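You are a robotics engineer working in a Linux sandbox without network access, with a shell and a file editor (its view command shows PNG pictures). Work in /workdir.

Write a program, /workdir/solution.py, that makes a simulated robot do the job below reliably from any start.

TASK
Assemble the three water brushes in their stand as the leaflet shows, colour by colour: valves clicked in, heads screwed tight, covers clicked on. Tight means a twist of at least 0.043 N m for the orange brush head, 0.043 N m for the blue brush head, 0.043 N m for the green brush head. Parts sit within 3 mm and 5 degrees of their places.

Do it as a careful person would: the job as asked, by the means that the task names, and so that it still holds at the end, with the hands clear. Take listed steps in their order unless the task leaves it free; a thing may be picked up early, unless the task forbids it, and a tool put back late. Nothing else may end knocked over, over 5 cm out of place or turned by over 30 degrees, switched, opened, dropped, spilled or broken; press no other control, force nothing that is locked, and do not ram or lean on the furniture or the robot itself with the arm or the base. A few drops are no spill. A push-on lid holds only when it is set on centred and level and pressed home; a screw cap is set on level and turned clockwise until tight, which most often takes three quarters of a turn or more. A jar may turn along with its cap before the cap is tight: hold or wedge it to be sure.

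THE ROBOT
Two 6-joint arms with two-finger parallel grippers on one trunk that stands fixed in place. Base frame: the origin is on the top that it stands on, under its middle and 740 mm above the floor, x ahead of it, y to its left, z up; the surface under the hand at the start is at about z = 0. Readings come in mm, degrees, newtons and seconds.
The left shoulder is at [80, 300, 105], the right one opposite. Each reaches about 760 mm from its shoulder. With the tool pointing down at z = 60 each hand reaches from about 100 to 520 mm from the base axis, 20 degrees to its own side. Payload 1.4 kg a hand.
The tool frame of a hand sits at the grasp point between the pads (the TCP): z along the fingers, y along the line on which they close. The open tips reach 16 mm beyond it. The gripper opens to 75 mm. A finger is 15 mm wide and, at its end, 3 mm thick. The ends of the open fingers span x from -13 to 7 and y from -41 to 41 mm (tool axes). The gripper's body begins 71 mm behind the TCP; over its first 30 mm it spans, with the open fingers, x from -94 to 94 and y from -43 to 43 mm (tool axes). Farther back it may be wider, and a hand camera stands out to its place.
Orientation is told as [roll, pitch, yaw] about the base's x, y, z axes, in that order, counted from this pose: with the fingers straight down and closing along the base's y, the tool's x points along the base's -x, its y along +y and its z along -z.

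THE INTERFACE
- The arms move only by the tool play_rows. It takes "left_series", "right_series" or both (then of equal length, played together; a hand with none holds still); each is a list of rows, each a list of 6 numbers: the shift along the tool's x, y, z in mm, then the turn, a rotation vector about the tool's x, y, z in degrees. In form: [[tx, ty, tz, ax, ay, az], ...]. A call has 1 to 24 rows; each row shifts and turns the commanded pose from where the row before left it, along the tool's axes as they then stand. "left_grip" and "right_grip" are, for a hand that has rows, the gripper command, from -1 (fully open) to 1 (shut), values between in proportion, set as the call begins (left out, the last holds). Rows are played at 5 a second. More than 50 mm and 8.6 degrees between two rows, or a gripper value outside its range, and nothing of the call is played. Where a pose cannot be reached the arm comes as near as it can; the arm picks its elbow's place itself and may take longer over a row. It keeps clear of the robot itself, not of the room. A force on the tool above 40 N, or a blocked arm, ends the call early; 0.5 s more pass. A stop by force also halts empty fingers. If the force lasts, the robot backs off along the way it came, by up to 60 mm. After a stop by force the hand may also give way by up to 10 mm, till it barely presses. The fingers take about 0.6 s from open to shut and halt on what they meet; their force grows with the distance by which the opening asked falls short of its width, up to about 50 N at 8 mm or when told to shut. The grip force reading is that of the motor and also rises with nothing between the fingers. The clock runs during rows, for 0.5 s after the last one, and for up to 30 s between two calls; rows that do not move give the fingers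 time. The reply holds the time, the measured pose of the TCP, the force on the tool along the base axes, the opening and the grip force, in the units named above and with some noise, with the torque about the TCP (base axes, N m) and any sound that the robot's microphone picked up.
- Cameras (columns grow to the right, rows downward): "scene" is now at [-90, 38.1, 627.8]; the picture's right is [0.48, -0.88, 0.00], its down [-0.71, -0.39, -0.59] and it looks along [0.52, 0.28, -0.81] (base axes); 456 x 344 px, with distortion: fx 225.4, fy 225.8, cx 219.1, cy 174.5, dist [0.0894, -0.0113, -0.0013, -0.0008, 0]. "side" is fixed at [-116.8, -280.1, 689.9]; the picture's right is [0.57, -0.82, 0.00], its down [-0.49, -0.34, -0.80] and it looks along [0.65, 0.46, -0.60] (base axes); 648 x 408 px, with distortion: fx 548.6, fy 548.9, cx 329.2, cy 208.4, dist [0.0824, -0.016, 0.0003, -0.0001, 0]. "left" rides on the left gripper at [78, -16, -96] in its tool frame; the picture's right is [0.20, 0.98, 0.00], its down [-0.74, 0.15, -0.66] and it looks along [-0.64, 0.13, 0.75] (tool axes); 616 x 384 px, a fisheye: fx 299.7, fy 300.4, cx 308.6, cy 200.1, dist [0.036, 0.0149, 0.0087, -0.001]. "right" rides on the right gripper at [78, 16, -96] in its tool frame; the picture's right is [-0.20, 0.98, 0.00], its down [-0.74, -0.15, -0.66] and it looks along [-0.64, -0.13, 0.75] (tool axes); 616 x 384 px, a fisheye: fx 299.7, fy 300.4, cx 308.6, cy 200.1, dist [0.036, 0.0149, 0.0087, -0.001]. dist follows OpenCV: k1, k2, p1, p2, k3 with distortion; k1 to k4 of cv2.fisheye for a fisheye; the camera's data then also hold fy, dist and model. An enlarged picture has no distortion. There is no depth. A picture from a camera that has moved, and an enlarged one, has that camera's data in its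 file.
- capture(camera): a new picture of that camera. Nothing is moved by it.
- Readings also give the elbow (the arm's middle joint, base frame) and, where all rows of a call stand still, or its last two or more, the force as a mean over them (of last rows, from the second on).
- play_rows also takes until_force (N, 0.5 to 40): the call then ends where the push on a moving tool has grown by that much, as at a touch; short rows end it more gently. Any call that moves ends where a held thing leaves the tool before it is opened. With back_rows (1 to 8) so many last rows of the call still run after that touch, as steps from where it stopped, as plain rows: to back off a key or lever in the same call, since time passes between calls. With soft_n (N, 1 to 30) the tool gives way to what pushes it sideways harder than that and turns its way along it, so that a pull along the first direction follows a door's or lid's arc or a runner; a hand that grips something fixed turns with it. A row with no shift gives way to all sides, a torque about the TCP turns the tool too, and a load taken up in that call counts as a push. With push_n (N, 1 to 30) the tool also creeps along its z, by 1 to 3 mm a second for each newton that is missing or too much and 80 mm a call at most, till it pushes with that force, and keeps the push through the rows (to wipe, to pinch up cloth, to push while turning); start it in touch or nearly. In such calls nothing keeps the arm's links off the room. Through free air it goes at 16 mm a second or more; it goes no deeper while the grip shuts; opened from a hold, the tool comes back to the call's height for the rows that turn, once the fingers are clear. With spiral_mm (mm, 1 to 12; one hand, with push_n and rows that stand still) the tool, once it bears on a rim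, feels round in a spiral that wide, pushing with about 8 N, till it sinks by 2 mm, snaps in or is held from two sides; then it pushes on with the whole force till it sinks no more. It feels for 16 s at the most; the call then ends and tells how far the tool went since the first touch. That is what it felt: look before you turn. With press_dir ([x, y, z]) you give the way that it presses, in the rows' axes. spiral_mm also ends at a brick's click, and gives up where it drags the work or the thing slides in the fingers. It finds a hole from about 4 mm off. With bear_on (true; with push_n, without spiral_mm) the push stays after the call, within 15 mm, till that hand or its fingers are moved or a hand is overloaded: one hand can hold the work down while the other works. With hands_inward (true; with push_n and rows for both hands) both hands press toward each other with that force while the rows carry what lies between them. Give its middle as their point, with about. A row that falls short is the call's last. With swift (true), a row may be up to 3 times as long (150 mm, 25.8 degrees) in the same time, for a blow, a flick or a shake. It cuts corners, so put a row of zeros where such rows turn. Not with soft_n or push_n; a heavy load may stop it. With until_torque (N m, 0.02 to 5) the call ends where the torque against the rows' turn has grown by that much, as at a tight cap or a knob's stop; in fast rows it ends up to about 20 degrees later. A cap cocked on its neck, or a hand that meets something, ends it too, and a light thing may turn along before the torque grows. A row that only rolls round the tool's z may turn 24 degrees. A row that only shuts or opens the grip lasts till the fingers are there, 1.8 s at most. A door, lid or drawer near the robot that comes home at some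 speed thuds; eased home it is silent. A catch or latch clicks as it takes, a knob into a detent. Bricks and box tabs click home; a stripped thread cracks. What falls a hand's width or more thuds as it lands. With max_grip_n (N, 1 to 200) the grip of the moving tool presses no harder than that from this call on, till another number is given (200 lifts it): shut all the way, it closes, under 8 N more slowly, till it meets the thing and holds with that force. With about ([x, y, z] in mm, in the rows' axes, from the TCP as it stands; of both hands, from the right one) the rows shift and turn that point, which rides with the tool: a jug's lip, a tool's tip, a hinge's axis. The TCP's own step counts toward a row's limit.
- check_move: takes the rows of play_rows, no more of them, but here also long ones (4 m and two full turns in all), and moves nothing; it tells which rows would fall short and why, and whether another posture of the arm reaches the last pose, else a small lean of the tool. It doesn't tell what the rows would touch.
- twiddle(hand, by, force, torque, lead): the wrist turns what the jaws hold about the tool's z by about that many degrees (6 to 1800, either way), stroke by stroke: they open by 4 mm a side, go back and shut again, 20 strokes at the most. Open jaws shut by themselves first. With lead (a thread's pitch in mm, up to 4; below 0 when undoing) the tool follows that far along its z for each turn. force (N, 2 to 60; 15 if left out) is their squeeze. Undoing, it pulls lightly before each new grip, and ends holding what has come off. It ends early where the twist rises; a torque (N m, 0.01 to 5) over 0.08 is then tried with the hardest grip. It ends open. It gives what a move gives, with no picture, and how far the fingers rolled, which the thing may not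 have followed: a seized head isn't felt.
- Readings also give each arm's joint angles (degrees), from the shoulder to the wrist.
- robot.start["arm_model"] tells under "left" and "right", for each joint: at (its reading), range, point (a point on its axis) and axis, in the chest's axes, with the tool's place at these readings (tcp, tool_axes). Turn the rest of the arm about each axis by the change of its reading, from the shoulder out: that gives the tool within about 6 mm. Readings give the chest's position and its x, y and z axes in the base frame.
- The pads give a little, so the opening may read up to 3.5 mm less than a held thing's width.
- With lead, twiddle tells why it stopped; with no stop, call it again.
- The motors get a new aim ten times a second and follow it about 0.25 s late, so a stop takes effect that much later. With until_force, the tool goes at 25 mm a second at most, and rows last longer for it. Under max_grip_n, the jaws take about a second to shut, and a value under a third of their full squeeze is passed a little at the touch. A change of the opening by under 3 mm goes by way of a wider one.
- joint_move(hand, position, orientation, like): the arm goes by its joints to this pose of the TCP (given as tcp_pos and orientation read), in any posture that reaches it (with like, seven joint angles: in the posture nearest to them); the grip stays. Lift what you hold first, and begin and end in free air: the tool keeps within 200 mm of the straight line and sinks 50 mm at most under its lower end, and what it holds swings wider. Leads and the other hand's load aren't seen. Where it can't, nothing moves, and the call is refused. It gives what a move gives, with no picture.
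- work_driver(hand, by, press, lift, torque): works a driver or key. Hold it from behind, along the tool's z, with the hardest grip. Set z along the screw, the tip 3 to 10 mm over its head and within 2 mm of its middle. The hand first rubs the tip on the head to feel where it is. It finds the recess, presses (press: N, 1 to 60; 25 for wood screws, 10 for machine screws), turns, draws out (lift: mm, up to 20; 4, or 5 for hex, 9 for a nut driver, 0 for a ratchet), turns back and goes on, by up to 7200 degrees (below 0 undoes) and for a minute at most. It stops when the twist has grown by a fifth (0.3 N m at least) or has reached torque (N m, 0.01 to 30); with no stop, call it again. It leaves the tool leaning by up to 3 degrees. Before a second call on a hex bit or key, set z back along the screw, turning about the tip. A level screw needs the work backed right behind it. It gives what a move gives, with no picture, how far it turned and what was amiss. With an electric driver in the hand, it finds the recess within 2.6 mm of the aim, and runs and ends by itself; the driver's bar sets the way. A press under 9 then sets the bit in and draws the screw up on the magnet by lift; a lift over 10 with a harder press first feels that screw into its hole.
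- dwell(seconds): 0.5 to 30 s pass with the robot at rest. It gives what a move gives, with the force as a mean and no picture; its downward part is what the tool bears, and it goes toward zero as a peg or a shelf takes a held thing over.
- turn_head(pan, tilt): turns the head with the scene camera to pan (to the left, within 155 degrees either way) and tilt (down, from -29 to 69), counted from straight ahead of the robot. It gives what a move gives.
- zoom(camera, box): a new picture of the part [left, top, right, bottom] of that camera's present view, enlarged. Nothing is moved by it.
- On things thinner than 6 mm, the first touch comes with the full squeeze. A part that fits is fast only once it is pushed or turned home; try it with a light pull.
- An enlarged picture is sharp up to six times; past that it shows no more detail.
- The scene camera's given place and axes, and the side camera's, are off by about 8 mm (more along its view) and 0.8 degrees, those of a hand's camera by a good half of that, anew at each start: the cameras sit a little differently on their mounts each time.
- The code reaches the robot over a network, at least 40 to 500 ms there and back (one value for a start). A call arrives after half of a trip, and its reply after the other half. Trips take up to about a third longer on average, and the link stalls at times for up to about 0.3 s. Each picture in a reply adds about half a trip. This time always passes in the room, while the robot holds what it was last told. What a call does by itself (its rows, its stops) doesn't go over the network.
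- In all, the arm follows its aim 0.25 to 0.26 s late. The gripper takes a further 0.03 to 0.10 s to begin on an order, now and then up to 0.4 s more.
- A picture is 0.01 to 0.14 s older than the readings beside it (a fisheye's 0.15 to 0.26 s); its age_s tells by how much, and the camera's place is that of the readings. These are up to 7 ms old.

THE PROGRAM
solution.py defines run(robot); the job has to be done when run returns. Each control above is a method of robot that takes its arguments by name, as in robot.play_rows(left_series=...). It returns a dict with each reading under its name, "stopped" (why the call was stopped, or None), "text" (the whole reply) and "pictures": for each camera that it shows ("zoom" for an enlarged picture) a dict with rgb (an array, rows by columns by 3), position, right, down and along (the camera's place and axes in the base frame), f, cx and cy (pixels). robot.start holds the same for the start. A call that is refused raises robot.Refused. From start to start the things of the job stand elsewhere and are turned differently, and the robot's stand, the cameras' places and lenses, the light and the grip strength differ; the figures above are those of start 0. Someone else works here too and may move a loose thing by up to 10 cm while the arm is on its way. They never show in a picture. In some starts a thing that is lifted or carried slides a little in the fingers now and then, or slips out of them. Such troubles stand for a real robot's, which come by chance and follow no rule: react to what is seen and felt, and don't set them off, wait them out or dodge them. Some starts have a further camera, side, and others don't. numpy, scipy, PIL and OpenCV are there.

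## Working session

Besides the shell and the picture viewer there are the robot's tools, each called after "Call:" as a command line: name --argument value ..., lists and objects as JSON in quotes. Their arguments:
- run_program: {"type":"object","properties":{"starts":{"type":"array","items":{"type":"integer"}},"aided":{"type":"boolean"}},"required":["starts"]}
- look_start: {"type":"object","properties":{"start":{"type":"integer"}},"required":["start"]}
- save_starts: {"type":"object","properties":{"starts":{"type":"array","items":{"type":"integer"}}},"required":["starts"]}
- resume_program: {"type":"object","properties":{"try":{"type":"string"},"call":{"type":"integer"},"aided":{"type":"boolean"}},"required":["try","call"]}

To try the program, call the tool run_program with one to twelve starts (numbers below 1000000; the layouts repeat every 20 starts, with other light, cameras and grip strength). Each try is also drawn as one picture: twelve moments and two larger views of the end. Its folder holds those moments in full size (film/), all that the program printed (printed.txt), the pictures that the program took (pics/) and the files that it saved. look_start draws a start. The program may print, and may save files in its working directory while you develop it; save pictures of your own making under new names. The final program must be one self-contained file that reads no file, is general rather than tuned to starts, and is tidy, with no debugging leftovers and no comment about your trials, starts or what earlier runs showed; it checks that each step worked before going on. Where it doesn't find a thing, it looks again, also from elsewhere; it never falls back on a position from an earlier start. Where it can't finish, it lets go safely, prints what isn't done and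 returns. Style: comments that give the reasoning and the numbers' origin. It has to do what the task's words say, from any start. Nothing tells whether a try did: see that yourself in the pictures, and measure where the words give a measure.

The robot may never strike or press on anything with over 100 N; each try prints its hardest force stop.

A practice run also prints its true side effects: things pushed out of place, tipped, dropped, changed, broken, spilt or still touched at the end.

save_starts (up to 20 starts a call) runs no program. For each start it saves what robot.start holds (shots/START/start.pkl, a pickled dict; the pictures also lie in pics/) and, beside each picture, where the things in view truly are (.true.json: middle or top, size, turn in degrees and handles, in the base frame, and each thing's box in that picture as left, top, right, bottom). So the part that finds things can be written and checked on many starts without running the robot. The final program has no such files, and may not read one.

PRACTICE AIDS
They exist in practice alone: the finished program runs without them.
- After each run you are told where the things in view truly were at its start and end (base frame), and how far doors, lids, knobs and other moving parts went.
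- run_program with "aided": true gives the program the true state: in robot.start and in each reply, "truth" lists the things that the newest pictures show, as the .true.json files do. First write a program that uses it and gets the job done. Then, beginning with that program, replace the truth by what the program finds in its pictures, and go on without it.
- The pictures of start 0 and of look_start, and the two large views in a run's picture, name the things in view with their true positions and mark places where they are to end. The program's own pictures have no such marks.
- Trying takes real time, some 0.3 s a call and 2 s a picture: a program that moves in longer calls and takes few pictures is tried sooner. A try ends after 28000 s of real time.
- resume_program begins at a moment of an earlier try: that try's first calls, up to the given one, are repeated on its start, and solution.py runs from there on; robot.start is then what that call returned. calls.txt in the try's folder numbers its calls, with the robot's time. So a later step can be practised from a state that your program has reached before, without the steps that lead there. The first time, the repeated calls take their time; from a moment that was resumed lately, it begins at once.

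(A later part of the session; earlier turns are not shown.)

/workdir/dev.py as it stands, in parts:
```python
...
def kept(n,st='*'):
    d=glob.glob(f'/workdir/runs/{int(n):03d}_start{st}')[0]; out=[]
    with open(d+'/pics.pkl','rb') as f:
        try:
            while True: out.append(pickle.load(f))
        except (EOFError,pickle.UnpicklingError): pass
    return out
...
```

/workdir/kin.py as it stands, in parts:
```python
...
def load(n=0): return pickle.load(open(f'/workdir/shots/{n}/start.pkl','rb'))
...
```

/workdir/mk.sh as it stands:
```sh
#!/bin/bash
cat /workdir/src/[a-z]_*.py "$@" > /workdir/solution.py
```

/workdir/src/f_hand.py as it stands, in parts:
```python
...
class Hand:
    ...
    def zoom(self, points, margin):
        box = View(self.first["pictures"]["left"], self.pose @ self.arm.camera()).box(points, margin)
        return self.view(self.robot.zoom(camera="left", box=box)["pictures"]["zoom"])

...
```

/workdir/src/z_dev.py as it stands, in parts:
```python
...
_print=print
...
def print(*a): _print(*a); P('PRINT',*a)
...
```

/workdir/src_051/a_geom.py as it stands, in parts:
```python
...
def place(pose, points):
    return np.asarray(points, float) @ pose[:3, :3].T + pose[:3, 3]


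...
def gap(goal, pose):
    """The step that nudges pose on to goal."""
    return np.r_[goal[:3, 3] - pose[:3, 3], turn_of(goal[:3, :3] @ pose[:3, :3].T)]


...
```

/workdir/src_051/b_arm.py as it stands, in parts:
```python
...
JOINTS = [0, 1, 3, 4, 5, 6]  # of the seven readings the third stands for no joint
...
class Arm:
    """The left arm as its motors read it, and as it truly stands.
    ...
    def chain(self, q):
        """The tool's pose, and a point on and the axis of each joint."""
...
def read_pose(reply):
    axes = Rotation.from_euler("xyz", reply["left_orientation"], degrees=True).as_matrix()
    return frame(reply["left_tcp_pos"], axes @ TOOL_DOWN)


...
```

Call:
resume_program --try "053_start29" --call 46

```text
start 29: the program ran to its end; ended at 138 s after 30 calls; force stops 0; side effects: none; picture: runs/054_start29/film.png
truly, at the start (base frame, mm): orange brush barrel middle [721.0, 189.0, 22.0], turned 90.0 degrees; blue brush barrel middle [721.0, 129.0, 22.0], turned 90.0 degrees; green brush barrel middle [721.0, 249.0, 22.0], turned 90.0 degrees; orange brush valve middle [335.0, 130.0, 22.0], turned 180.0 degrees; orange brush head middle [270.0, 250.0, 39.0], turned 180.0 degrees; orange bristle cover middle [205.0, 190.0, 33.0], turned 180.0 degrees; blue brush valve middle [335.0, 250.0, 22.0], turned 180.0 degrees; blue brush head middle [270.0, 190.0, 40.0], turned 180.0 degrees; blue bristle cover middle [205.0, 130.0, 33.0], turned 180.0 degrees; green brush valve middle [335.0, 190.0, 22.0], turned 180.0 degrees; green brush head middle [270.0, 130.0, 42.0], turned 180.0 degrees; green bristle cover middle [205.0, 250.0, 33.0], turned 180.0 degrees; water brush stand middle [485.0, 180.0, 29.0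], turned 180.0 degrees; brush project board middle [485.0, 160.0, 12.0], turned 180.0 degrees; water brush leaflet middle [520.0, -157.0, 133.0], turned -176.0 degrees
truly, at the end (base frame, mm): orange brush barrel middle [721.0, 189.0, 22.0], turned 90.0 degrees; blue brush barrel middle [721.0, 129.0, 22.0], turned 90.0 degrees; green brush barrel middle [721.0, 249.0, 22.0], turned 90.0 degrees; orange brush valve middle [335.0, 130.0, 22.0], turned 180.0 degrees; orange brush head middle [270.0, 250.0, 39.0], turned 180.0 degrees; orange bristle cover middle [205.0, 190.0, 33.0], turned 180.0 degrees; blue brush valve middle [335.0, 250.0, 22.0], turned 180.0 degrees; blue brush head middle [270.0, 190.0, 40.0], turned 180.0 degrees; blue bristle cover middle [205.0, 130.0, 33.0], turned 180.0 degrees; green brush valve middle [335.0, 190.0, 22.0], turned 180.0 degrees; green brush head middle [270.0, 130.0, 42.0], turned 180.0 degrees; green bristle cover middle [205.0, 250.0, 33.0], turned 180.0 degrees; water brush stand middle [485.0, 180.0, 29.0], turned 180.0 degrees; brush project board middle [485.0, 160.0, 12.0], turned 180.0 degrees; water brush leaflet middle [520.0, -157.0, 133.0], turned -176.0 degrees
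 45.5] [-9.9, -40.6, -22.5] [4.9, 66.0, 0.0, 27.4, 49.9, 69.0, -14.2]
108.1 [668.0, 198.6, 45.5] [-9.9, -40.5, -22.5] [4.9, 66.0, 0.0, 27.4, 49.9, 69.0, -14.3]
109.3 [668.0, 198.6, 45.5] [-9.9, -40.5, -22.5] [4.9, 66.0, 0.0, 27.4, 49.9, 69.0, -14.3]
110.5 [667.9, 198.6, 45.5] [-9.9, -40.5, -22.5] [4.9, 66.0, 0.0, 27.5, 49.9, 69.0, -14.3]
111.8 [667.9, 198.7, 45.5] [-9.9, -40.5, -22.5] [4.9, 66.0, 0.0, 27.5, 49.9, 69.0, -14.3]
112.9 [667.9, 198.7, 45.5] [-9.9, -40.5, -22.5] [4.9, 66.0, 0.0, 27.5, 49.8, 69.0, -14.3]
114.0 [667.9, 198.7, 45.5] [-9.9, -40.5, -22.5] [4.9, 65.9, 0.0, 27.5, 49.8, 69.0, -14.3]
115.2 [667.9, 198.7, 45.5] [-9.9, -40.5, -22.5] [4.9, 65.9, 0.0, 27.5, 49.8, 69.0, -14.3]
116.4 [667.8, 198.8, 45.6] [-9.9, -40.5, -22.5] [4.9, 65.9, 0.0, 27.6, 49.8, 69.0, -14.3]
cap [554.3 246.   68.2] 0.247
117.7 [667.8, 198.8, 45.6] [-9.9, -40.5, -22.5] [4.9, 65.9, 0.0, 27.6, 49.8, 69.0, -14.3]
118.8 [667.8, 198.8, 45.6] [-9.9, -40.5, -22.5] [4.9, 65.9, 0.0, 27.6, 49.8, 69.0, -14.3]
120.0 [667.8, 198.8, 45.6] [-9.9, -40.5, -22.5] [4.9, 65.9, 0.0, 27.6, 49.8, 69.0, -14.3]
121.3 [667.8, 198.8, 45.6] [-9.9, -40.5, -22.5] [4.9, 65.9, 0.0, 27.6, 49.8, 69.0, -14.3]
122.5 [667.8, 198.9, 45.7] [-9.9, -40.5, -22.5] [4.9, 65.9, 0.0, 27.7, 49.8, 69.0, -14.3]
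123.6 [667.8, 198.9, 45.7] [-9.9, -40.5, -22.5] [4.9, 65.8, 0.0, 27.7, 49.8, 69.0, -14.3]
124.7 [667.8, 198.9, 45.7] [-9.9, -40.5, -22.5] [4.9, 65.8, 0.0, 27.7, 49.8, 69.0, -14.3]
125.9 [667.8, 198.9, 45.7] [-9.9, -40.5, -22.5] [4.9, 65.8, 0.0, 27.7, 49.8, 69.0, -14.3]
127.1 [667.7, 198.9, 45.8] [-9.9, -40.5, -22.5] [4.8, 65.8, 0.0, 27.7, 49.8, 69.0, -14.3]
cap [554.2 246.1  68.4] 0.247
128.4 [667.7, 198.9, 45.8] [-9.9, -40.5, -22.5] [4.8, 65.8, 0.0, 27.7, 49.8, 69.0, -14.3]
129.6 [667.7, 199.0, 45.8] [-9.9, -40.5, -22.5] [4.8, 65.8, 0.0, 27.7, 49.8, 69.0, -14.3]
130.8 [667.7, 199.0, 45.9] [-9.9, -40.6, -22.5] [4.8, 65.8, 0.0, 27.8, 49.7, 69.0, -14.3]
132.0 [667.7, 199.0, 45.9] [-9.9, -40.6, -22.5] [4.8, 65.8, 0.0, 27.8, 49.7, 69.0, -14.3]
133.2 [667.7, 199.0, 46.0] [-9.9, -40.6, -22.5] [4.8, 65.8, 0.0, 27.8, 49.7, 69.0, -14.3]
134.3 [667.7, 199.0, 46.0] [-9.9, -40.6, -22.5] [4.8, 65.8, 0.0, 27.8, 49.7, 69.0, -14.3]
135.4 [667.7, 199.0, 46.0] [-9.9, -40.6, -22.5] [4.8, 65.7, 0.0, 27.8, 49.7, 69.0, -14.3]
136.7 [667.7, 198.8, 45.9] [-9.9, -40.6, -22.5] [4.8, 65.7, 0.0, 27.8, 49.7, 69.0, -14.3]
137.9 [667.7, 198.8, 45.9] [-9.9, -40.6, -22.5] [4.8, 65.7, 0.0, 27.8, 49.7, 69.0, -14.3]
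cap [554.2 246.2  68.7] 0.224
```

```bash
cd /workdir && head -2 runs/054_start29/printed.txt; cat > x_osc.py <<'EOF'

def run(robot):
    _print(robot.start['time_s'],robot.start['left_tcp_pos'])
    for k in range(16):
        r=robot.zoom(camera='left',box=[0,0,100,100]); p=r['pictures']['zoom']
        _print(r.get('time_s'),p['position'],np.round(p['along'],3),p.get('age_s'))
EOF
./mk.sh x_osc.py
```

```text
107.0 [668.0, 198.6, 45.5] [-9.9, -40.6, -22.5] [4.9, 66.0, 0.0, 27.4, 49.9, 69.0, -14.2]
108.1 [668.0, 198.6, 45.5] [-9.9, -40.5, -22.5] [4.9, 66.0, 0.0, 27.4, 49.9, 69.0, -14.3]
```

Call:
resume_program --try "053_start29" --call 46

```text
start 29: the program ran to its end; ended at 109 s after 16 calls; force stops 0; side effects: none; picture: runs/055_start29/film.png
truly, at the start (base frame, mm): orange brush barrel middle [721.0, 189.0, 22.0], turned 90.0 degrees; blue brush barrel middle [721.0, 129.0, 22.0], turned 90.0 degrees; green brush barrel middle [721.0, 249.0, 22.0], turned 90.0 degrees; orange brush valve middle [335.0, 130.0, 22.0], turned 180.0 degrees; orange brush head middle [270.0, 250.0, 39.0], turned 180.0 degrees; orange bristle cover middle [205.0, 190.0, 33.0], turned 180.0 degrees; blue brush valve middle [335.0, 250.0, 22.0], turned 180.0 degrees; blue brush head middle [270.0, 190.0, 40.0], turned 180.0 degrees; blue bristle cover middle [205.0, 130.0, 33.0], turned 180.0 degrees; green brush valve middle [335.0, 190.0, 22.0], turned 180.0 degrees; green brush head middle [270.0, 130.0, 42.0], turned 180.0 degrees; green bristle cover middle [205.0, 250.0, 33.0], turned 180.0 degrees; water brush stand middle [485.0, 180.0, 29.0], turned 180.0 degrees; brush project board middle [485.0, 160.0, 12.0], turned 180.0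 degrees; water brush leaflet middle [520.0, -157.0, 133.0], turned -176.0 degrees
truly, at the end (base frame, mm): orange brush barrel middle [721.0, 189.0, 22.0], turned 90.0 degrees; blue brush barrel middle [721.0, 129.0, 22.0], turned 90.0 degrees; green brush barrel middle [721.0, 249.0, 22.0], turned 90.0 degrees; orange brush valve middle [335.0, 130.0, 22.0], turned 180.0 degrees; orange brush head middle [270.0, 250.0, 39.0], turned 180.0 degrees; orange bristle cover middle [205.0, 190.0, 33.0], turned 180.0 degrees; blue brush valve middle [335.0, 250.0, 22.0], turned 180.0 degrees; blue brush head middle [270.0, 190.0, 40.0], turned 180.0 degrees; blue bristle cover middle [205.0, 130.0, 33.0], turned 180.0 degrees; green brush valve middle [335.0, 190.0, 22.0], turned 180.0 degrees; green brush head middle [270.0, 130.0, 42.0], turned 180.0 degrees; green bristle cover middle [205.0, 250.0, 33.0], turned 180.0 degrees; water brush stand middle [485.0, 180.0, 29.0], turned 180.0 degrees; brush project board middle [485.0, 160.0, 12.0], turned 180.0 degrees; water brush leaflet middle [520.0, -157.0, 133.0], turned -176.0 degrees
105.9 [669.0, 198.6, 48.2]
None [555.4 246.1  70.2] [ 0.91 -0.38 -0.15] 0.247
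None [555.2 246.1  70. ] [ 0.91 -0.38 -0.15] 0.227
None [555.2 246.1  70. ] [ 0.91 -0.38 -0.15] 0.251
None [555.2 246.1  70.1] [ 0.91 -0.38 -0.15] 0.254
None [555.2 246.1  70. ] [ 0.91 -0.38 -0.15] 0.234
None [554.5 246.   68.7] [ 0.91 -0.38 -0.16] 0.248
None [554.3 246.1  68.1] [ 0.91 -0.38 -0.16] 0.228
None [554.3 246.1  68.1] [ 0.91 -0.38 -0.16] 0.242
None [554.3 246.1  68.1] [ 0.91 -0.38 -0.16] 0.255
None [554.3 246.1  68.1] [ 0.91 -0.38 -0.16] 0.235
None [554.3 246.1  68.1] [ 0.91 -0.38 -0.16] 0.249
None [554.3 246.1  68.1] [ 0.91 -0.38 -0.16] 0.229
None [554.3 246.1  68.1] [ 0.91 -0.38 -0.16] 0.243
None [554.3 246.1  68.1] [ 0.91 -0.38 -0.16] 0.223
None [554.3 246.1  68.1] [ 0.91 -0.38 -0.16] 0.247
None [554.3 246.1  68.1] [ 0.91 -0.38 -0.16] 0.227
```

```bash
cd /workdir && ls runs/055_start29/pics | head -20; python - <<'EOF'
import cv2,glob,numpy as np
fs=sorted(glob.glob('runs/054_start29/pics/*left.png')); print(fs)
EOF
cat > x_osc.py <<'EOF'

def run(robot):
    ims=[]
    for k in range(8):
        p=robot.capture(camera='left')['pictures']['left']; g=cv2.cvtColor(p['rgb'],cv2.COLOR_RGB2GRAY).astype(np.float32)
        ims.append(g); _print(k,p['position'],p.get('age_s'))
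        cv2.imwrite(f'o{k}.png',p['rgb'][:,:,::-1])
    for g in ims: _print(cv2.phaseCorrelate(ims[-1][:200,200:450],g[:200,200:450]))
EOF
./mk.sh x_osc.py
```

```text
063_zoom.json
063_zoom.png
064_zoom.json
064_zoom.png
065_zoom.json
065_zoom.png
066_zoom.json
066_zoom.png
067_zoom.json
067_zoom.png
068_zoom.json
068_zoom.png
069_zoom.json
069_zoom.png
070_zoom.json
070_zoom.png
071_zoom.json
071_zoom.png
072_zoom.json
072_zoom.png
['runs/054_start29/pics/073_left.png', 'runs/054_start29/pics/085_left.png', 'runs/054_start29/pics/096_left.png']
```

Call:
resume_program --try "053_start29" --call 46

```text
start 29: the program ran to its end; ended at 107 s after 8 calls; force stops 0; side effects: none; picture: runs/056_start29/film.png
truly, at the start (base frame, mm): orange brush barrel middle [721.0, 189.0, 22.0], turned 90.0 degrees; blue brush barrel middle [721.0, 129.0, 22.0], turned 90.0 degrees; green brush barrel middle [721.0, 249.0, 22.0], turned 90.0 degrees; orange brush valve middle [335.0, 130.0, 22.0], turned 180.0 degrees; orange brush head middle [270.0, 250.0, 39.0], turned 180.0 degrees; orange bristle cover middle [205.0, 190.0, 33.0], turned 180.0 degrees; blue brush valve middle [335.0, 250.0, 22.0], turned 180.0 degrees; blue brush head middle [270.0, 190.0, 40.0], turned 180.0 degrees; blue bristle cover middle [205.0, 130.0, 33.0], turned 180.0 degrees; green brush valve middle [335.0, 190.0, 22.0], turned 180.0 degrees; green brush head middle [270.0, 130.0, 42.0], turned 180.0 degrees; green bristle cover middle [205.0, 250.0, 33.0], turned 180.0 degrees; water brush stand middle [485.0, 180.0, 29.0], turned 180.0 degrees; brush project board middle [485.0, 160.0, 12.0], turned 180.0 degrees; water brush leaflet middle [520.0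, -157.0, 133.0], turned -176.0 degrees
truly, at the end (base frame, mm): orange brush barrel middle [721.0, 189.0, 22.0], turned 90.0 degrees; blue brush barrel middle [721.0, 129.0, 22.0], turned 90.0 degrees; green brush barrel middle [721.0, 249.0, 22.0], turned 90.0 degrees; orange brush valve middle [335.0, 130.0, 22.0], turned 180.0 degrees; orange brush head middle [270.0, 250.0, 39.0], turned 180.0 degrees; orange bristle cover middle [205.0, 190.0, 33.0], turned 180.0 degrees; blue brush valve middle [335.0, 250.0, 22.0], turned 180.0 degrees; blue brush head middle [270.0, 190.0, 40.0], turned 180.0 degrees; blue bristle cover middle [205.0, 130.0, 33.0], turned 180.0 degrees; green brush valve middle [335.0, 190.0, 22.0], turned 180.0 degrees; green brush head middle [270.0, 130.0, 42.0], turned 180.0 degrees; green bristle cover middle [205.0, 250.0, 33.0], turned 180.0 degrees; water brush stand middle [485.0, 180.0, 29.0], turned 180.0 degrees; brush project board middle [485.0, 160.0, 12.0], turned 180.0 degrees; water brush leaflet middle [520.0, -157.0, 133.0], turned -176.0 degrees
0 [555.4 246.1  70.2] 0.227
1 [555.2 246.1  70. ] 0.227
2 [555.2 246.1  70. ] 0.227
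3 [555.2 246.1  70.1] 0.227
4 [555.2 246.1  70. ] 0.251
5 [554.1 246.   68.1] 0.251
6 [554.1 246.   68. ] 0.228
7 [554.1 246.   68. ] 0.252
((-0.45706611945746545, -0.12525880704816927), 0.09189131408691406)
((-0.13307254701197735, 0.08214920763951739), 0.0963979702758789)
((0.1431480421381508, -0.4491975960021648), 0.1050228299331665)
((-0.24614846328115902, -0.13832167583831279), 0.14026407592773438)
((-0.05350056173411133, -0.12175837620588936), 0.1013694401550293)
((-0.31566734839140054, -0.023561079522934847), 0.20835470993041993)
((0.06465373099646854, -0.4553217249068524), 1.0224246119689941)
((5.377401635087153e-09, 0.0), 0.9999999845938023)
```

```bash
cd /workdir && python - <<'EOF'
import cv2,numpy as np
ims=[cv2.imread(f'runs/056_start29/o{k}.png')[::-1,::-1] for k in (0,1,2,7)]
g=[cv2.cvtColor(i,cv2.COLOR_BGR2GRAY) for i in ims]
out=np.hstack([np.dstack([g[3],g[k],g[k]]) for k in (0,1,2)])
cv2.imwrite('v/a.png',out)
EOF
```

```text
(no output)
```

View /workdir/v/a.png

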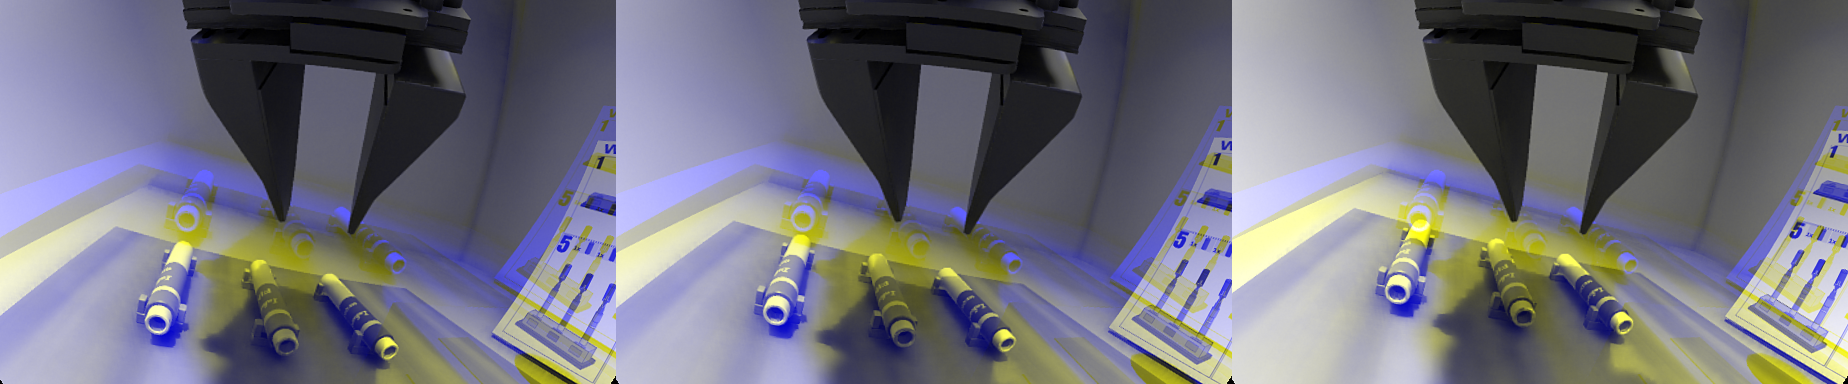

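```bash
cd /workdir && python - <<'EOF'
import cv2,numpy as np
for k in range(8):
    im=cv2.imread(f'runs/056_start29/o{k}.png').astype(float)+10
    m=(np.log(im[...,1])-np.log(np.maximum(im[...,0],im[...,2])))>0.2
    ys,xs=np.nonzero(m[:,380:]); print(k,len(xs),xs.mean().round(1),ys.mean().round(1))
EOF
tail -9 runs/056_start29/calls.txt; sed -n 40,47p runs/053_start29/calls.txt; grep -n "^   \. 4[4-8] " runs/053_start29/log.txt
```

```text
0 1128 66.2 95.5
1 1088 64.2 103.8
2 938 58.6 122.3
3 857 53.7 139.2
4 794 49.8 153.0
5 708 44.4 170.0
6 611 39.3 184.5
7 612 39.4 185.1
46 105.9 s play_rows
47 106.0 s capture
48 106.2 s capture
49 106.4 s capture
50 106.6 s capture
51 106.8 s capture
52 107.0 s capture
53 107.2 s capture
54 107.4 s capture
40 90.7 s play_rows
41 90.8 s capture
42 91.0 s zoom
43 92.5 s zoom
44 96.9 s play_rows
45 102.5 s play_rows
46 105.9 s play_rows
47 106.0 s zoom
90:   . 44 96.9  [175.1 185.7 163.6] lead [0. 1. 0.] F [0.8, 0.7, -0.7] g 29.0 
91:   . 45 102.5  [513.2 145.  187.4] lead [ 2. -1.  1.] F [-4.3, 0.9, -2.4] g 29.0 
92:   . 46 105.9  [684.6 195.9  56.1] lead [2. 0. 8.] F [7.2, 0.4, 1.7] g 29.0 
97:   . 48 107.1  [685.8 195.8  61.1] lead [-1.  0. -5.] F [4.3, 0.2, 1.5] g 29.0 
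```

```bash
cd /workdir && cat > x_osc.py <<'EOF'

def run(robot):
    R=read_pose(robot.start)[:3,:3]
    def rows(v,n,still): return [np.r_[R.T@np.array(v)/n,0,0,0].round(1).tolist()]*n+[[0]*6]*still
    def series(tag,r):
        out=[]
        for k in range(9):
            p=robot.capture(camera='left')['pictures']['left']; im=p['rgb'].astype(float)+10
            m=(np.log(im[...,1])-np.log(np.maximum(im[...,0],im[...,2])))>0.2
            ys,xs=np.nonzero(m[:,380:]); out.append('%.0f/%.1f'%(ys.mean() if len(ys) else -1,p['position'][2]))
        _print(tag,r['time_s'],r['left_tcp_pos'],r['left_joint angles'][3],' '.join(out))
    r=robot.dwell(seconds=1); series('rest',r)
    for rep in range(2):
        r=robot.play_rows(left_series=rows([0,0,48],2,1)); series('up',r)
        r=robot.play_rows(left_series=rows([0,0,-48],2,1)); series('down',r)
    r=robot.play_rows(left_series=rows([0,0,48],4,1)); r=robot.play_rows(left_series=rows([-40,0,0],4,1)); series('back',r)
    r=robot.play_rows(left_series=rows([0,0,48],2,1)); series('up',r)
    r=robot.play_rows(left_series=rows([0,0,-48],2,1)); series('down',r)
    r=robot.play_rows(left_series=rows([0,0,48],2,1)); r=robot.dwell(seconds=1)
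    r=robot.play_rows(left_series=rows([0,0,-12],12,0)+rows([0,0,-36],2,1)); series('long down',r)
EOF
./mk.sh x_osc.py
```

```text
(no output)
```

Call:
resume_program --try "053_start29" --call 46

```text
start 29: the program ran to its end; ended at 140 s after 93 calls; force stops 0; side effects: none; picture: runs/057_start29/film.png
truly, at the start (base frame, mm): orange brush barrel middle [721.0, 189.0, 22.0], turned 90.0 degrees; blue brush barrel middle [721.0, 129.0, 22.0], turned 90.0 degrees; green brush barrel middle [721.0, 249.0, 22.0], turned 90.0 degrees; orange brush valve middle [335.0, 130.0, 22.0], turned 180.0 degrees; orange brush head middle [270.0, 250.0, 39.0], turned 180.0 degrees; orange bristle cover middle [205.0, 190.0, 33.0], turned 180.0 degrees; blue brush valve middle [335.0, 250.0, 22.0], turned 180.0 degrees; blue brush head middle [270.0, 190.0, 40.0], turned 180.0 degrees; blue bristle cover middle [205.0, 130.0, 33.0], turned 180.0 degrees; green brush valve middle [335.0, 190.0, 22.0], turned 180.0 degrees; green brush head middle [270.0, 130.0, 42.0], turned 180.0 degrees; green bristle cover middle [205.0, 250.0, 33.0], turned 180.0 degrees; water brush stand middle [485.0, 180.0, 29.0], turned 180.0 degrees; brush project board middle [485.0, 160.0, 12.0], turned 180.0 degrees; water brush leaflet middle [520.0, -157.0, 133.0], turned -176.0 degrees
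truly, at the end (base frame, mm): orange brush barrel middle [721.0, 189.0, 22.0], turned 90.0 degrees; blue brush barrel middle [721.0, 129.0, 22.0], turned 90.0 degrees; green brush barrel middle [721.0, 249.0, 22.0], turned 90.0 degrees; orange brush valve middle [335.0, 130.0, 22.0], turned 180.0 degrees; orange brush head middle [270.0, 250.0, 39.0], turned 180.0 degrees; orange bristle cover middle [205.0, 190.0, 33.0], turned 180.0 degrees; blue brush valve middle [335.0, 250.0, 22.0], turned 180.0 degrees; blue brush head middle [270.0, 190.0, 40.0], turned 180.0 degrees; blue bristle cover middle [205.0, 130.0, 33.0], turned 180.0 degrees; green brush valve middle [335.0, 190.0, 22.0], turned 180.0 degrees; green brush head middle [270.0, 130.0, 42.0], turned 180.0 degrees; green bristle cover middle [205.0, 250.0, 33.0], turned 180.0 degrees; water brush stand middle [485.0, 180.0, 29.0], turned 180.0 degrees; brush project board middle [485.0, 160.0, 12.0], turned 180.0 degrees; water brush leaflet middle [520.0, -157.0, 133.0], turned -176.0 degrees
rest 107.5 [668.0, 198.6, 45.5] 27.4 185/68.3 185/68.3 185/68.3 185/68.3 185/68.3 185/68.3 185/68.3 185/68.3 185/68.3
up 110.5 [669.1, 199.1, 73.4] 15.3 123/96.0 126/99.8 126/95.9 127/98.1 116/98.3 114/98.3 114/98.3 114/98.3 114/98.3
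down 113.4 [673.1, 197.2, 45.4] 42.6 227/67.9 230/63.2 229/59.6 229/60.3 215/60.4 201/60.2 186/60.3 172/62.2 157/62.2
up 116.8 [666.3, 198.2, 78.9] 28.7 69/95.1 62/95.9 70/95.6 86/95.6 102/95.7 115/93.6 130/93.6 131/93.7 131/93.7
down 119.7 [674.6, 198.8, 58.0] 45.8 212/64.6 213/63.9 207/64.2 190/64.1 173/64.0 159/66.2 144/66.2 143/66.2 143/66.2
back 124.6 [631.2, 199.6, 100.4] 62.2 187/107.8 187/106.2 184/106.7 175/106.6 160/106.5 149/106.6 134/106.5 120/107.9 108/108.7
up 127.5 [626.9, 198.7, 134.3] 48.9 71/148.2 71/148.3 71/148.3 71/148.3 71/148.3 71/148.3 71/148.3 71/148.3 71/148.3
down 130.4 [631.5, 197.6, 95.0] 59.6 110/107.1 112/107.1 112/107.1 113/107.1 112/107.1 112/107.0 112/107.0 113/107.0 113/107.0
long down 138.6 [630.5, 197.9, 95.7] 60.0 110/107.8 110/107.8 110/107.8 110/107.8 110/107.8 110/107.8 110/107.8 110/107.8 110/107.8
```

```bash
cd /workdir && python - <<'EOF'
import pickle,base64
c=pickle.load(open('runs/053_start29/ckpt.pkl','rb'))['orange_barrel']
open('x_osc.py','w').write('''
ARM=%r
def run(robot):
    arm=Arm.__new__(Arm); arm.__dict__.update(pickle.loads(base64.b64decode(ARM)))
    R=read_pose(robot.start)[:3,:3]
    def rows(v,n,still): return [np.r_[R.T@np.array(v)/n,0,0,0].round(1).tolist()]*n+[[0]*6]*still
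    def series(tag,r,n=4):
        for k in range(n):
            p=robot.capture(camera='left')['pictures']['left']; im=p['rgb'].astype(float)+10
            m=(np.log(im[...,1])-np.log(np.maximum(im[...,0],im[...,2])))>0.2
            ys,xs=np.nonzero(m[:,380:]); q=np.array(r['left_joint angles'])[JOINTS]
            _print(tag,r['time_s'],r['left_tcp_pos'],q[1:4],'FK-read',gap(arm.chain(q)[0],read_pose(r)).round(1)[[0,2,4]],'elbow',r['left_elbow'],'pic %%.0f'%%ys.mean(),r['left_contact_force'])
            if k<n-1: r=robot.play_rows(left_series=[[0]*6])
    r=robot.dwell(seconds=1); series('rest',r,1)
    for rep in range(2):
        r=robot.play_rows(left_series=rows([0,0,48],2,1)); series('up',r)
        r=robot.play_rows(left_series=rows([0,0,-48],2,1)); series('down',r)
    r=robot.play_rows(left_series=rows([0,0,48],16,1)); series('slow up',r,3)
    r=robot.play_rows(left_series=rows([0,0,-48],16,1)); series('slow down',r,3)
'''%base64.b64encode(pickle.dumps(c['arm'])))
print(c['arm']['errors'])
EOF
./mk.sh x_osc.py
```

```text
[-1.43018259e-07 -3.15609998e-01 -3.28676953e-01 -4.96493861e+00
  1.32160175e+00  7.01711482e+00  1.68916806e-02  1.26868046e-01
  6.50969478e-01  4.21684895e+00 -4.03318943e+00 -9.18672880e-02
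  2.97353556e-01 -3.40770500e-01]
```

Call:
resume_program --try "053_start29" --call 46

```text
start 29: the program ran to its end; ended at 138 s after 46 calls; force stops 0; side effects: none; picture: runs/058_start29/film.png
truly, at the start (base frame, mm): orange brush barrel middle [721.0, 189.0, 22.0], turned 90.0 degrees; blue brush barrel middle [721.0, 129.0, 22.0], turned 90.0 degrees; green brush barrel middle [721.0, 249.0, 22.0], turned 90.0 degrees; orange brush valve middle [335.0, 130.0, 22.0], turned 180.0 degrees; orange brush head middle [270.0, 250.0, 39.0], turned 180.0 degrees; orange bristle cover middle [205.0, 190.0, 33.0], turned 180.0 degrees; blue brush valve middle [335.0, 250.0, 22.0], turned 180.0 degrees; blue brush head middle [270.0, 190.0, 40.0], turned 180.0 degrees; blue bristle cover middle [205.0, 130.0, 33.0], turned 180.0 degrees; green brush valve middle [335.0, 190.0, 22.0], turned 180.0 degrees; green brush head middle [270.0, 130.0, 42.0], turned 180.0 degrees; green bristle cover middle [205.0, 250.0, 33.0], turned 180.0 degrees; water brush stand middle [485.0, 180.0, 29.0], turned 180.0 degrees; brush project board middle [485.0, 160.0, 12.0], turned 180.0 degrees; water brush leaflet middle [520.0, -157.0, 133.0], turned -176.0 degrees
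truly, at the end (base frame, mm): orange brush barrel middle [721.0, 189.0, 22.0], turned 90.0 degrees; blue brush barrel middle [721.0, 129.0, 22.0], turned 90.0 degrees; green brush barrel middle [721.0, 249.0, 22.0], turned 90.0 degrees; orange brush valve middle [335.0, 130.0, 22.0], turned 180.0 degrees; orange brush head middle [270.0, 250.0, 39.0], turned 180.0 degrees; orange bristle cover middle [205.0, 190.0, 33.0], turned 180.0 degrees; blue brush valve middle [335.0, 250.0, 22.0], turned 180.0 degrees; blue brush head middle [270.0, 190.0, 40.0], turned 180.0 degrees; blue bristle cover middle [205.0, 130.0, 33.0], turned 180.0 degrees; green brush valve middle [335.0, 190.0, 22.0], turned 180.0 degrees; green brush head middle [270.0, 130.0, 42.0], turned 180.0 degrees; green bristle cover middle [205.0, 250.0, 33.0], turned 180.0 degrees; water brush stand middle [485.0, 180.0, 29.0], turned 180.0 degrees; brush project board middle [485.0, 160.0, 12.0], turned 180.0 degrees; water brush leaflet middle [520.0, -157.0, 133.0], turned -176.0 degrees
   0.  -0.1] elbow [322.1, 277.9, 209.0] pic 99 [-1.9, 0.0, 0.8]
up 111.9 [671.7, 199.0, 87.6] [66.8 17.4 55.7] FK-read [-0.   0.  -0.1] elbow [322.1, 277.9, 209.0] pic 98 [-2.8, 0.4, -0.2]
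down 113.3 [672.2, 198.3, 43.9] [59.2 42.7 37.4] FK-read [-0.  -0.1  0. ] elbow [306.0, 279.0, 240.0] pic 219 [-4.6, -1.1, -1.6]
down 114.3 [666.4, 198.9, 32.4] [60.3 42.1 39.3] FK-read [-0.3  0.   0. ] elbow [309.1, 279.0, 236.2] pic 229 [-7.2, 0.0, -1.3]
down 115.3 [666.9, 198.8, 33.6] [60.3 41.9 39.3] FK-read [-0.1  0.1  0. ] elbow [307.9, 278.9, 235.8] pic 195 [-7.1, 0.5, -1.4]
down 116.3 [667.0, 198.8, 33.6] [60.3 41.9 39.3] FK-read [-0.2  0.1  0. ] elbow [308.9, 279.0, 236.1] pic 194 [-5.9, 0.1, 0.0]
up 117.7 [663.0, 199.8, 68.7] [67.4 19.1 56.9] FK-read [ 0.1  0.  -0. ] elbow [323.1, 277.9, 207.1] pic 77 [3.4, 0.3, 0.1]
up 118.7 [660.7, 200.1, 55.4] [68.6 19.1 57.4] FK-read [-0.3  0.1 -0. ] elbow [325.0, 278.1, 200.9] pic 41 [3.6, -0.9, 1.2]
up 119.7 [664.9, 199.4, 64.0] [68.2 18.5 56.6] FK-read [ 0.2  0.6 -0.1] elbow [324.0, 278.0, 203.2] pic 69 [4.2, -0.6, -0.1]
up 120.7 [664.8, 199.4, 64.0] [68.2 18.5 56.7] FK-read [-0.   0.5 -0. ] elbow [324.0, 278.0, 203.2] pic 153 [3.4, -1.0, -1.4]
down 122.2 [674.3, 198.7, 56.9] [58.2 42.2 37.5] FK-read [ 0.3  0.4 -0.1] elbow [304.1, 278.9, 244.0] pic 232 [-10.9, 1.1, 3.8]
down 123.2 [684.7, 197.8, 91.4] [56.2 40.8 36. ] FK-read [ 0.2  0.1 -0.1] elbow [299.1, 280.0, 252.0] pic 233 [-12.1, 1.4, 8.6]
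down 124.2 [674.8, 198.1, 58.4] [58.3 42.  37.6] FK-read [-0.3 -0.8 -0. ] elbow [303.9, 280.1, 244.1] pic 231 [-10.4, 1.3, 1.7]
down 125.2 [668.8, 198.6, 40.4] [59.4 42.7 38.3] FK-read [-0.2 -0.2  0.1] elbow [306.0, 278.8, 239.0] pic 198 [-9.5, 0.9, -0.9]
slow up 129.4 [666.4, 198.1, 65.8] [68.9 17.  56.9] FK-read [ 0.5  0.3 -0.1] elbow [325.1, 277.2, 200.0] pic 87 [3.0, -0.8, -0.8]
slow up 130.5 [666.3, 198.1, 65.7] [68.8 17.3 56.8] FK-read [ 0.2 -0.1 -0. ] elbow [325.1, 276.9, 201.1] pic 151 [3.5, -0.7, -1.4]
slow up 131.5 [665.2, 198.3, 63.0] [68.8 17.8 56.8] FK-read [ 0.2 -0.4 -0. ] elbow [325.1, 276.9, 201.1] pic 167 [2.9, -0.1, -0.3]
slow down 135.7 [665.1, 199.2, 37.0] [59.8 42.1 39.7] FK-read [0.2 0.1 0. ] elbow [307.0, 279.9, 238.1] pic 231 [-9.0, -0.4, -1.1]
slow down 136.7 [666.9, 198.6, 40.1] [59.7 41.8 39.5] FK-read [ 0.1  0.3 -0. ] elbow [307.2, 279.1, 238.0] pic 183 [-8.4, 0.2, 0.3]
slow down 137.7 [666.9, 198.6, 40.0] [59.7 41.8 39.5] FK-read [ 0.1  0.4 -0. ] elbow [307.2, 279.1, 238.0] pic 183 [-7.1, 0.5, -0.3]
```

```bash
cd /workdir && cat > t30.py <<'EOF'
from dev import *
import sys,os
for d in sorted(glob.glob(f'runs/{int(sys.argv[1]):03d}_start*')):
    st=d.split('start')[1]; K=kept(sys.argv[1],st); out=[]; last=None
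    c=pickle.load(open(d+'/ckpt.pkl','rb')); e=list(c.values())[0]['arm']['errors']
    for i,k in enumerate(K):
        if k['tag'].startswith('loose') and k['items'] and k['items'][0][0]=='BARREL.shape':
            p=place(k['items'][0][1],[0,0,90]); y=int((p[1]-100)//60)
            if y!=last: out.append('\n    '+'bog'[y]); last=y
            out.append('%.0f:%.0f,%.0f%s'%(k['q'][2],p[0]-k['stand'][0,3]-198,p[2]-k['floor']-13,'' if float(k['tag'].split()[1])>.65 else '?'))
    print(st,e[1:6].round(1),' '.join(out))
EOF
python t30.py 53; python t30.py 51
```

```text
110 [-0.2 -0.2 -2.8  1.1 -1.5] 
    o 39:1,2 30:1,3 38:0,3 41:-0,3 
    b 37:1,0 42:0,-0 43:1,0 43:1,0 
    g 35:1,2 46:1,1 50:0,1 50:0,1
131 [-0.3 -0.6 -0.3 -3.   2.1] 
    o 31:-1,2 34:-1,2 42:-1,2 44:-1,2 
    b 39:-0,-1 45:-1,-1 48:-1,-1 
    g 38:1,1 47:1,1 49:1,1
152 [-0.4 -0.1  5.2 -0.5  4.8] 
    o 32:13,5 34:12,4 45:4,2 53:2,1 54:2,1 
    b 33:10,3 40:5,2 47:3,1 49:3,0 
    g 54:2,1 59:2,1 61:2,0
173 [-0.3 -0.4 -0.4  0.8 -1.6] 
    o 30:-0,2 34:-2,-0 39:-1,2 40:-2,2 
    b 42:-0,1 42:0,2 44:-0,1 44:-1,0 
    g 40:0,1 47:0,1 50:-0,1
194 [-0.1 -0.2  0.2  0.3  2.3] 
    o 33:-2,-1 31:-1,1 28:-1,2 33:-1,2 
    b 34:1,1 42:1,2 45:1,1 45:1,1 
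    g 43:-0,-1 50:0,-1 52:-0,-1
215 [-0.2 -0.3 -1.1  1.  -0.6] 
    o 33:-0,1 30:-1,1 32:-1,1 36:-2,2 
    b 35:0,-2 46:0,-2 48:0,-2 
    g 39:-1,-0 47:-1,0 49:-1,0 48:-1,0
29 [-0.3 -0.3 -5.   1.3  7. ] 
    o 28:-6,-15? 29:6,-9? 29:-0,-13 32:-1,-13? 28:7,-8? 28:-5,-2? 30:-3,-13 30:1,-10? 
    b 37:4,3 42:3,3 44:2,2 
    g 39:8,5 47:3,1 52:2,1
44 [-0.1 -0.3 -1.3  1.8  0.9] 
    o 41:0,1 33:-0,2 39:-1,2 42:-2,2 
    b 40:0,0 45:-0,0 48:-0,-0 
    g 35:0,1 44:-0,1 47:-1,1
66 [-0.3 -0.3  1.3  0.6 -1. ] 
    o 32:2,4 31:1,2 42:-0,3 43:-1,2 45:-1,2 55:3,-4 60:3,-4 60:2,-4 60:2,-4 36:5,2? 33:38,-3 36:37,-3 40:36,-3 32:39,-3 38:37,-3 43:37,-3 36:41,-3 37:41,-3 43:41,-3 45:40,-3 46:40,-4 
    b 39:1,1 45:0,1 48:0,1 
    g 42:1,1 52:0,1 54:-0,0 54:0,0
88 [-0.4 -0.1 -1.5  3.3 -0.1] 
    o 28:0,1 33:-0,1 32:-1,1 38:-2,1 
    b 41:1,0 47:1,0 49:1,0 
    g 37:-0,0 46:-1,-0 49:-1,-0 48:-1,0
0 [-0.2 -0.5  1.2  0.1 -2.9] 
    o 32:1,2 33:0,2 40:-1,2 43:-1,1 
    b 37:-1,1 44:-1,1 47:-1,1 
    g 41:-0,0 50:-1,-0 52:-1,-0 54:-1,-0
1 [-0.3 -0.2  3.3 -1.6 -1.3] 
    o 30:7,4 30:8,4 40:3,3 47:1,2 
    b 38:3,0 41:2,-0 45:2,-1 
    g 49:2,2 56:1,1 58:1,1
2 [-0.2 -0.   0.7 -0.8  2. ] 
    o 32:0,2 40:-1,2 43:-1,2 44:-1,2 
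    b 35:0,2 43:-0,2 46:-0,2 46:-0,2 
    g 43:1,1 50:0,1 52:1,1 52:0,1
3 [-0.1 -0.2  0.7 -0.5 -1.5] 
    o 33:-0,1 39:-1,1 43:-1,1 
    b 36:0,0 45:-0,1 48:-1,-0 
    g 44:1,0 51:0,0 54:0,-0 54:0,-0
5 [-0.1 -0.2 -0.5  0.3 -1.7] 
    o 30:1,2 34:-1,1 38:-1,1 41:-2,2 
    b 35:0,0 42:-1,0 44:-1,0 
    g 41:0,1 48:-0,1 51:-0,0 51:-0,0
7 [-0.3 -0.1  2.1  1.4  3.1] 
    o 32:3,2 35:2,2 43:0,1 46:-0,1 
    b 33:5,1 46:2,0 51:1,-0 52:2,0 
    g 47:1,-0 55:0,-1 57:-0,-1 57:-0,-1
```

```bash
cd /workdir && python - <<'EOF'
import pickle,glob,numpy as np
np.set_printoptions(precision=1,suppress=True,linewidth=200)
rows=[]
for d in sorted(glob.glob('runs/05[13]_start*')):
    c=list(pickle.load(open(d+'/ckpt.pkl','rb')).values())[0]; e=c['arm']['errors']; s=c['stand']
    rows.append((e[3],d[5:],e[1:6],(e[6:8]*100),s[:3,3]-[485,180,49],np.degrees(np.arctan2(-s[1,0],-s[0,0])).round(1)))
for r in sorted(rows,key=lambda r:r[0]): print(*r[1:])
EOF
```

```text
053_start29 [-0.3 -0.3 -5.   1.3  7. ] [ 1.7 12.7] [20.6 -1.3 -4.6] -179.8
053_start110 [-0.2 -0.2 -2.8  1.1 -1.5] [ 1.3 13.6] [10.8  3.7 -4.7] -179.6
053_start88 [-0.4 -0.1 -1.5  3.3 -0.1] [ 3.  16.9] [ 5.   9.4 -4.7] -179.1
053_start44 [-0.1 -0.3 -1.3  1.8  0.9] [ 0.8 13.2] [ 5.8  4.2 -4. ] -179.5
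053_start215 [-0.2 -0.3 -1.1  1.  -0.6] [ 1.9 13.8] [ 4.3  3.1 -3.7] -179.7
051_start5 [-0.1 -0.2 -0.5  0.3 -1.7] [ 2.1 17.8] [-0.3  1.2 -5.1] -179.8
053_start173 [-0.3 -0.4 -0.4  0.8 -1.6] [ 1.7 17.3] [ 0.8  2.7 -3. ] -179.8
053_start131 [-0.3 -0.6 -0.3 -3.   2.1] [ 0.6 14.9] [  0.1 -11.5  -1.6] 178.8
053_start194 [-0.1 -0.2  0.2  0.3  2.3] [ 2.1 11.1] [-0.8 -1.1 -3.5] -179.6
051_start2 [-0.2 -0.   0.7 -0.8  2. ] [ 1.  11.3] [-4.5 -3.9 -2.2] 180.0
051_start3 [-0.1 -0.2  0.7 -0.5 -1.5] [ 2.  11.8] [-4.7 -1.4 -2.2] 179.7
051_start0 [-0.2 -0.5  1.2  0.1 -2.9] [ 2.2 12.8] [-3.9  1.2 -1.8] 180.0
053_start66 [-0.3 -0.3  1.3  0.6 -1. ] [ 1.7 13.4] [-6.   2.5 -1.3] -179.7
051_start7 [-0.3 -0.1  2.1  1.4  3.1] [ 3.  17.1] [-9.4  3.4 -3. ] -179.2
051_start1 [-0.3 -0.2  3.3 -1.6 -1.3] [ 1.9 12.6] [-15.4  -4.6   0.6] 179.7
053_start152 [-0.4 -0.1  5.2 -0.5  4.8] [ 3.2 14.3] [-21.7  -4.9   1. ] -179.3
```

```bash
cd /workdir && python - <<'EOF'
from dev import *
for st in (29,110,152):
    K=kept(53,st); print(st,[(k['tag'].split()[0][:4],int(k['q'][2])) for k in K[:24] if k['fisheye'] is not None])
EOF
awk '/>> set_on orange cover/{f=1} f' runs/053_start131/log.txt | grep -v "^pic" | sed -E 's/^   \. //; s/   fit //; s/\.shape//; s/ +/ /g; s/\[ /[/g; s/ F \[[^]]*\]//' | grep -E "miss|hold|arrived|PRINT|held|base" | grep -v ">>" | cut -c1-130 | head -44
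```

```text
29 [('go_a', 63), ('go_a', 84), ('go_a', 81), ('go_a', 66), ('go_a', 68), ('go_a', 118), ('go_a', 109), ('go_a', 114), ('go_a', 84), ('go_a', 112), ('go_a', 124)]
110 [('go_a', 80), ('go_a', 118), ('go_a', 82), ('go_a', 82), ('go_a', 72), ('go_a', 71), ('go_a', 68), ('go_a', 120), ('go_a', 108), ('go_a', 118), ('go_a', 83), ('go_a', 120), ('go_a', 124)]
152 [('go_a', 62), ('go_a', 88), ('go_a', 89), ('go_a', 77), ('go_a', 76), ('go_a', 77), ('go_a', 123), ('go_a', 113), ('go_a', 120), ('go_a', 62), ('go_a', 109), ('go_a', 119), ('go_a', 53)]
held COVER 0.73 at [550.5 169.8 202. ] axis [0.01 -0.01 1. ] moved [0.1 -0.1 -0.1]
held COVER 0.88 at [551.1 169.7 201.2] axis [0.09 -0.05 0.99] moved [0.7 -0.1 -0.9]
 hold [17.8 -0.2 36.7] ang -46.3 SLIP 1.2 mm 6.3 deg
base HEADS['orange'] 0.96 at [555. 168.9 110.3] axis [0. 0. 1.] moved [4.4 0.4 -2. ]
<< miss [-3.99 0.5 30.43]
 arrived [0.1 -0.4 -4.9] q [12. 21. 68. 46. 84. -12.]
held COVER 0.84 at [554.5 170.2 179.1] axis [0. 0.01 1. ] moved [-0.1 -0. 0.2]
held COVER 0.84 at [554.5 170.2 179.1] axis [-0. 0.01 1. ] moved [-0.1 0. 0.2]
held COVER 0.91 at [556.7 169.5 179.8] axis [-0.06 0.03 1. ] moved [-3.3 2. -1.3]
 hold [17.7 -0.3 36.5] ang -45.7 
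base HEADS['orange'] 0.97 at [553.3 166.7 110.4] axis [0.01 -0. 1. ] moved [-1.8 -2.5 0.1]
<< miss [0.47 3.69 8.3 ]
 arrived [0.3 0.2 -4.8] q [13. 21. 67. 47. 85. -12.]
held COVER 0.78 at [553.4 166.7 178.7] axis [0. 0. 1.] moved [0.1 -0. -0. ]
held COVER 0.91 at [555.7 166. 179.4] axis [-0.06 0.02 1. ] moved [2.4 -0.8 0.6]
 hold [15.5 0.1 37.9] ang -42.1 SLIP 2.6 mm 3.7 deg
base HEADS['orange'] 0.95 at [553.5 167.2 110.3] axis [0.01 -0. 1. ] moved [-0.5 0.7 -0.2]
<< miss [1.56 -1.07 8.73]
 arrived [-0.4 -0.5 -4.4] q [13. 26. 59. 54. 85. -12.]
held COVER 0.92 at [554.2 168.1 178.5] axis [-0. -0. 1.] moved [0.1 -0. -0. ]
 hold [15.5 0.1 37.9] ang -41.8 
base HEADS['orange'] 0.97 at [553.7 167. 110.6] axis [0.01 -0. 1. ] moved [-0.4 -0.1 0.3]
<< miss [-0.09 1.2 7.56]
 arrived [-0. -0.8 -4.7] q [13. 26. 58. 55. 85. -12.]
held COVER 0.93 at [553.8 168.1 179.2] axis [0. -0. 1.] moved [0. 0. 0.]
 hold [15.5 0.2 37.9] ang -41.8 
base HEADS['orange'] 0.97 at [553.8 166.7 110.8] axis [0.01 -0. 1. ] moved [-0.5 -0.2 0.2]
<< miss [-0.55 1.35 8.01]
 arrived [0.3 0.6 -4.5] q [13. 26. 59. 54. 85. -12.]
held COVER 0.91 at [553.5 166.8 178.7] axis [-0. -0. 1.] moved [-0.1 0.1 -0. ]
 hold [15.5 0.2 37.9] ang -41.8 
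base HEADS['orange'] 0.96 at [553.7 167.3 110.5] axis [0.01 -0. 1. ] moved [-0.6 0.6 -0.3]
<< miss [-0.7 -0.47 7.81]
 arrived [0.3 -0.8 -4.3] q [13. 26. 59. 54. 85. -12.]
held COVER 0.90 at [553.3 168.6 178.4] axis [-0. -0. 1.] moved [0. -0. -0.]
 hold [15.5 0.2 37.9] ang -41.8 
base HEADS['orange'] 0.97 at [553.7 167.1 110.4] axis [0.01 -0. 1. ] moved [-0.5 -0.2 -0.1]
<< miss [-0.93 1.63 7.59]
 arrived [0.2 0.1 -4.9] q [13. 26. 59. 54. 85. -12.]
held COVER 0.92 at [553.6 167.5 179. ] axis [0. 0. 1.] moved [-0.1 0. 0. ]
 hold [15.6 0.2 37.8] ang -41.9 
base HEADS['orange'] 0.95 at [553.7 167. 110.5] axis [0.01 -0. 1. ] moved [-0.6 0. 0. ]
<< miss [-0.54 0.49 8.15]
PRINT orange cover: it can't be lined up with its place
```

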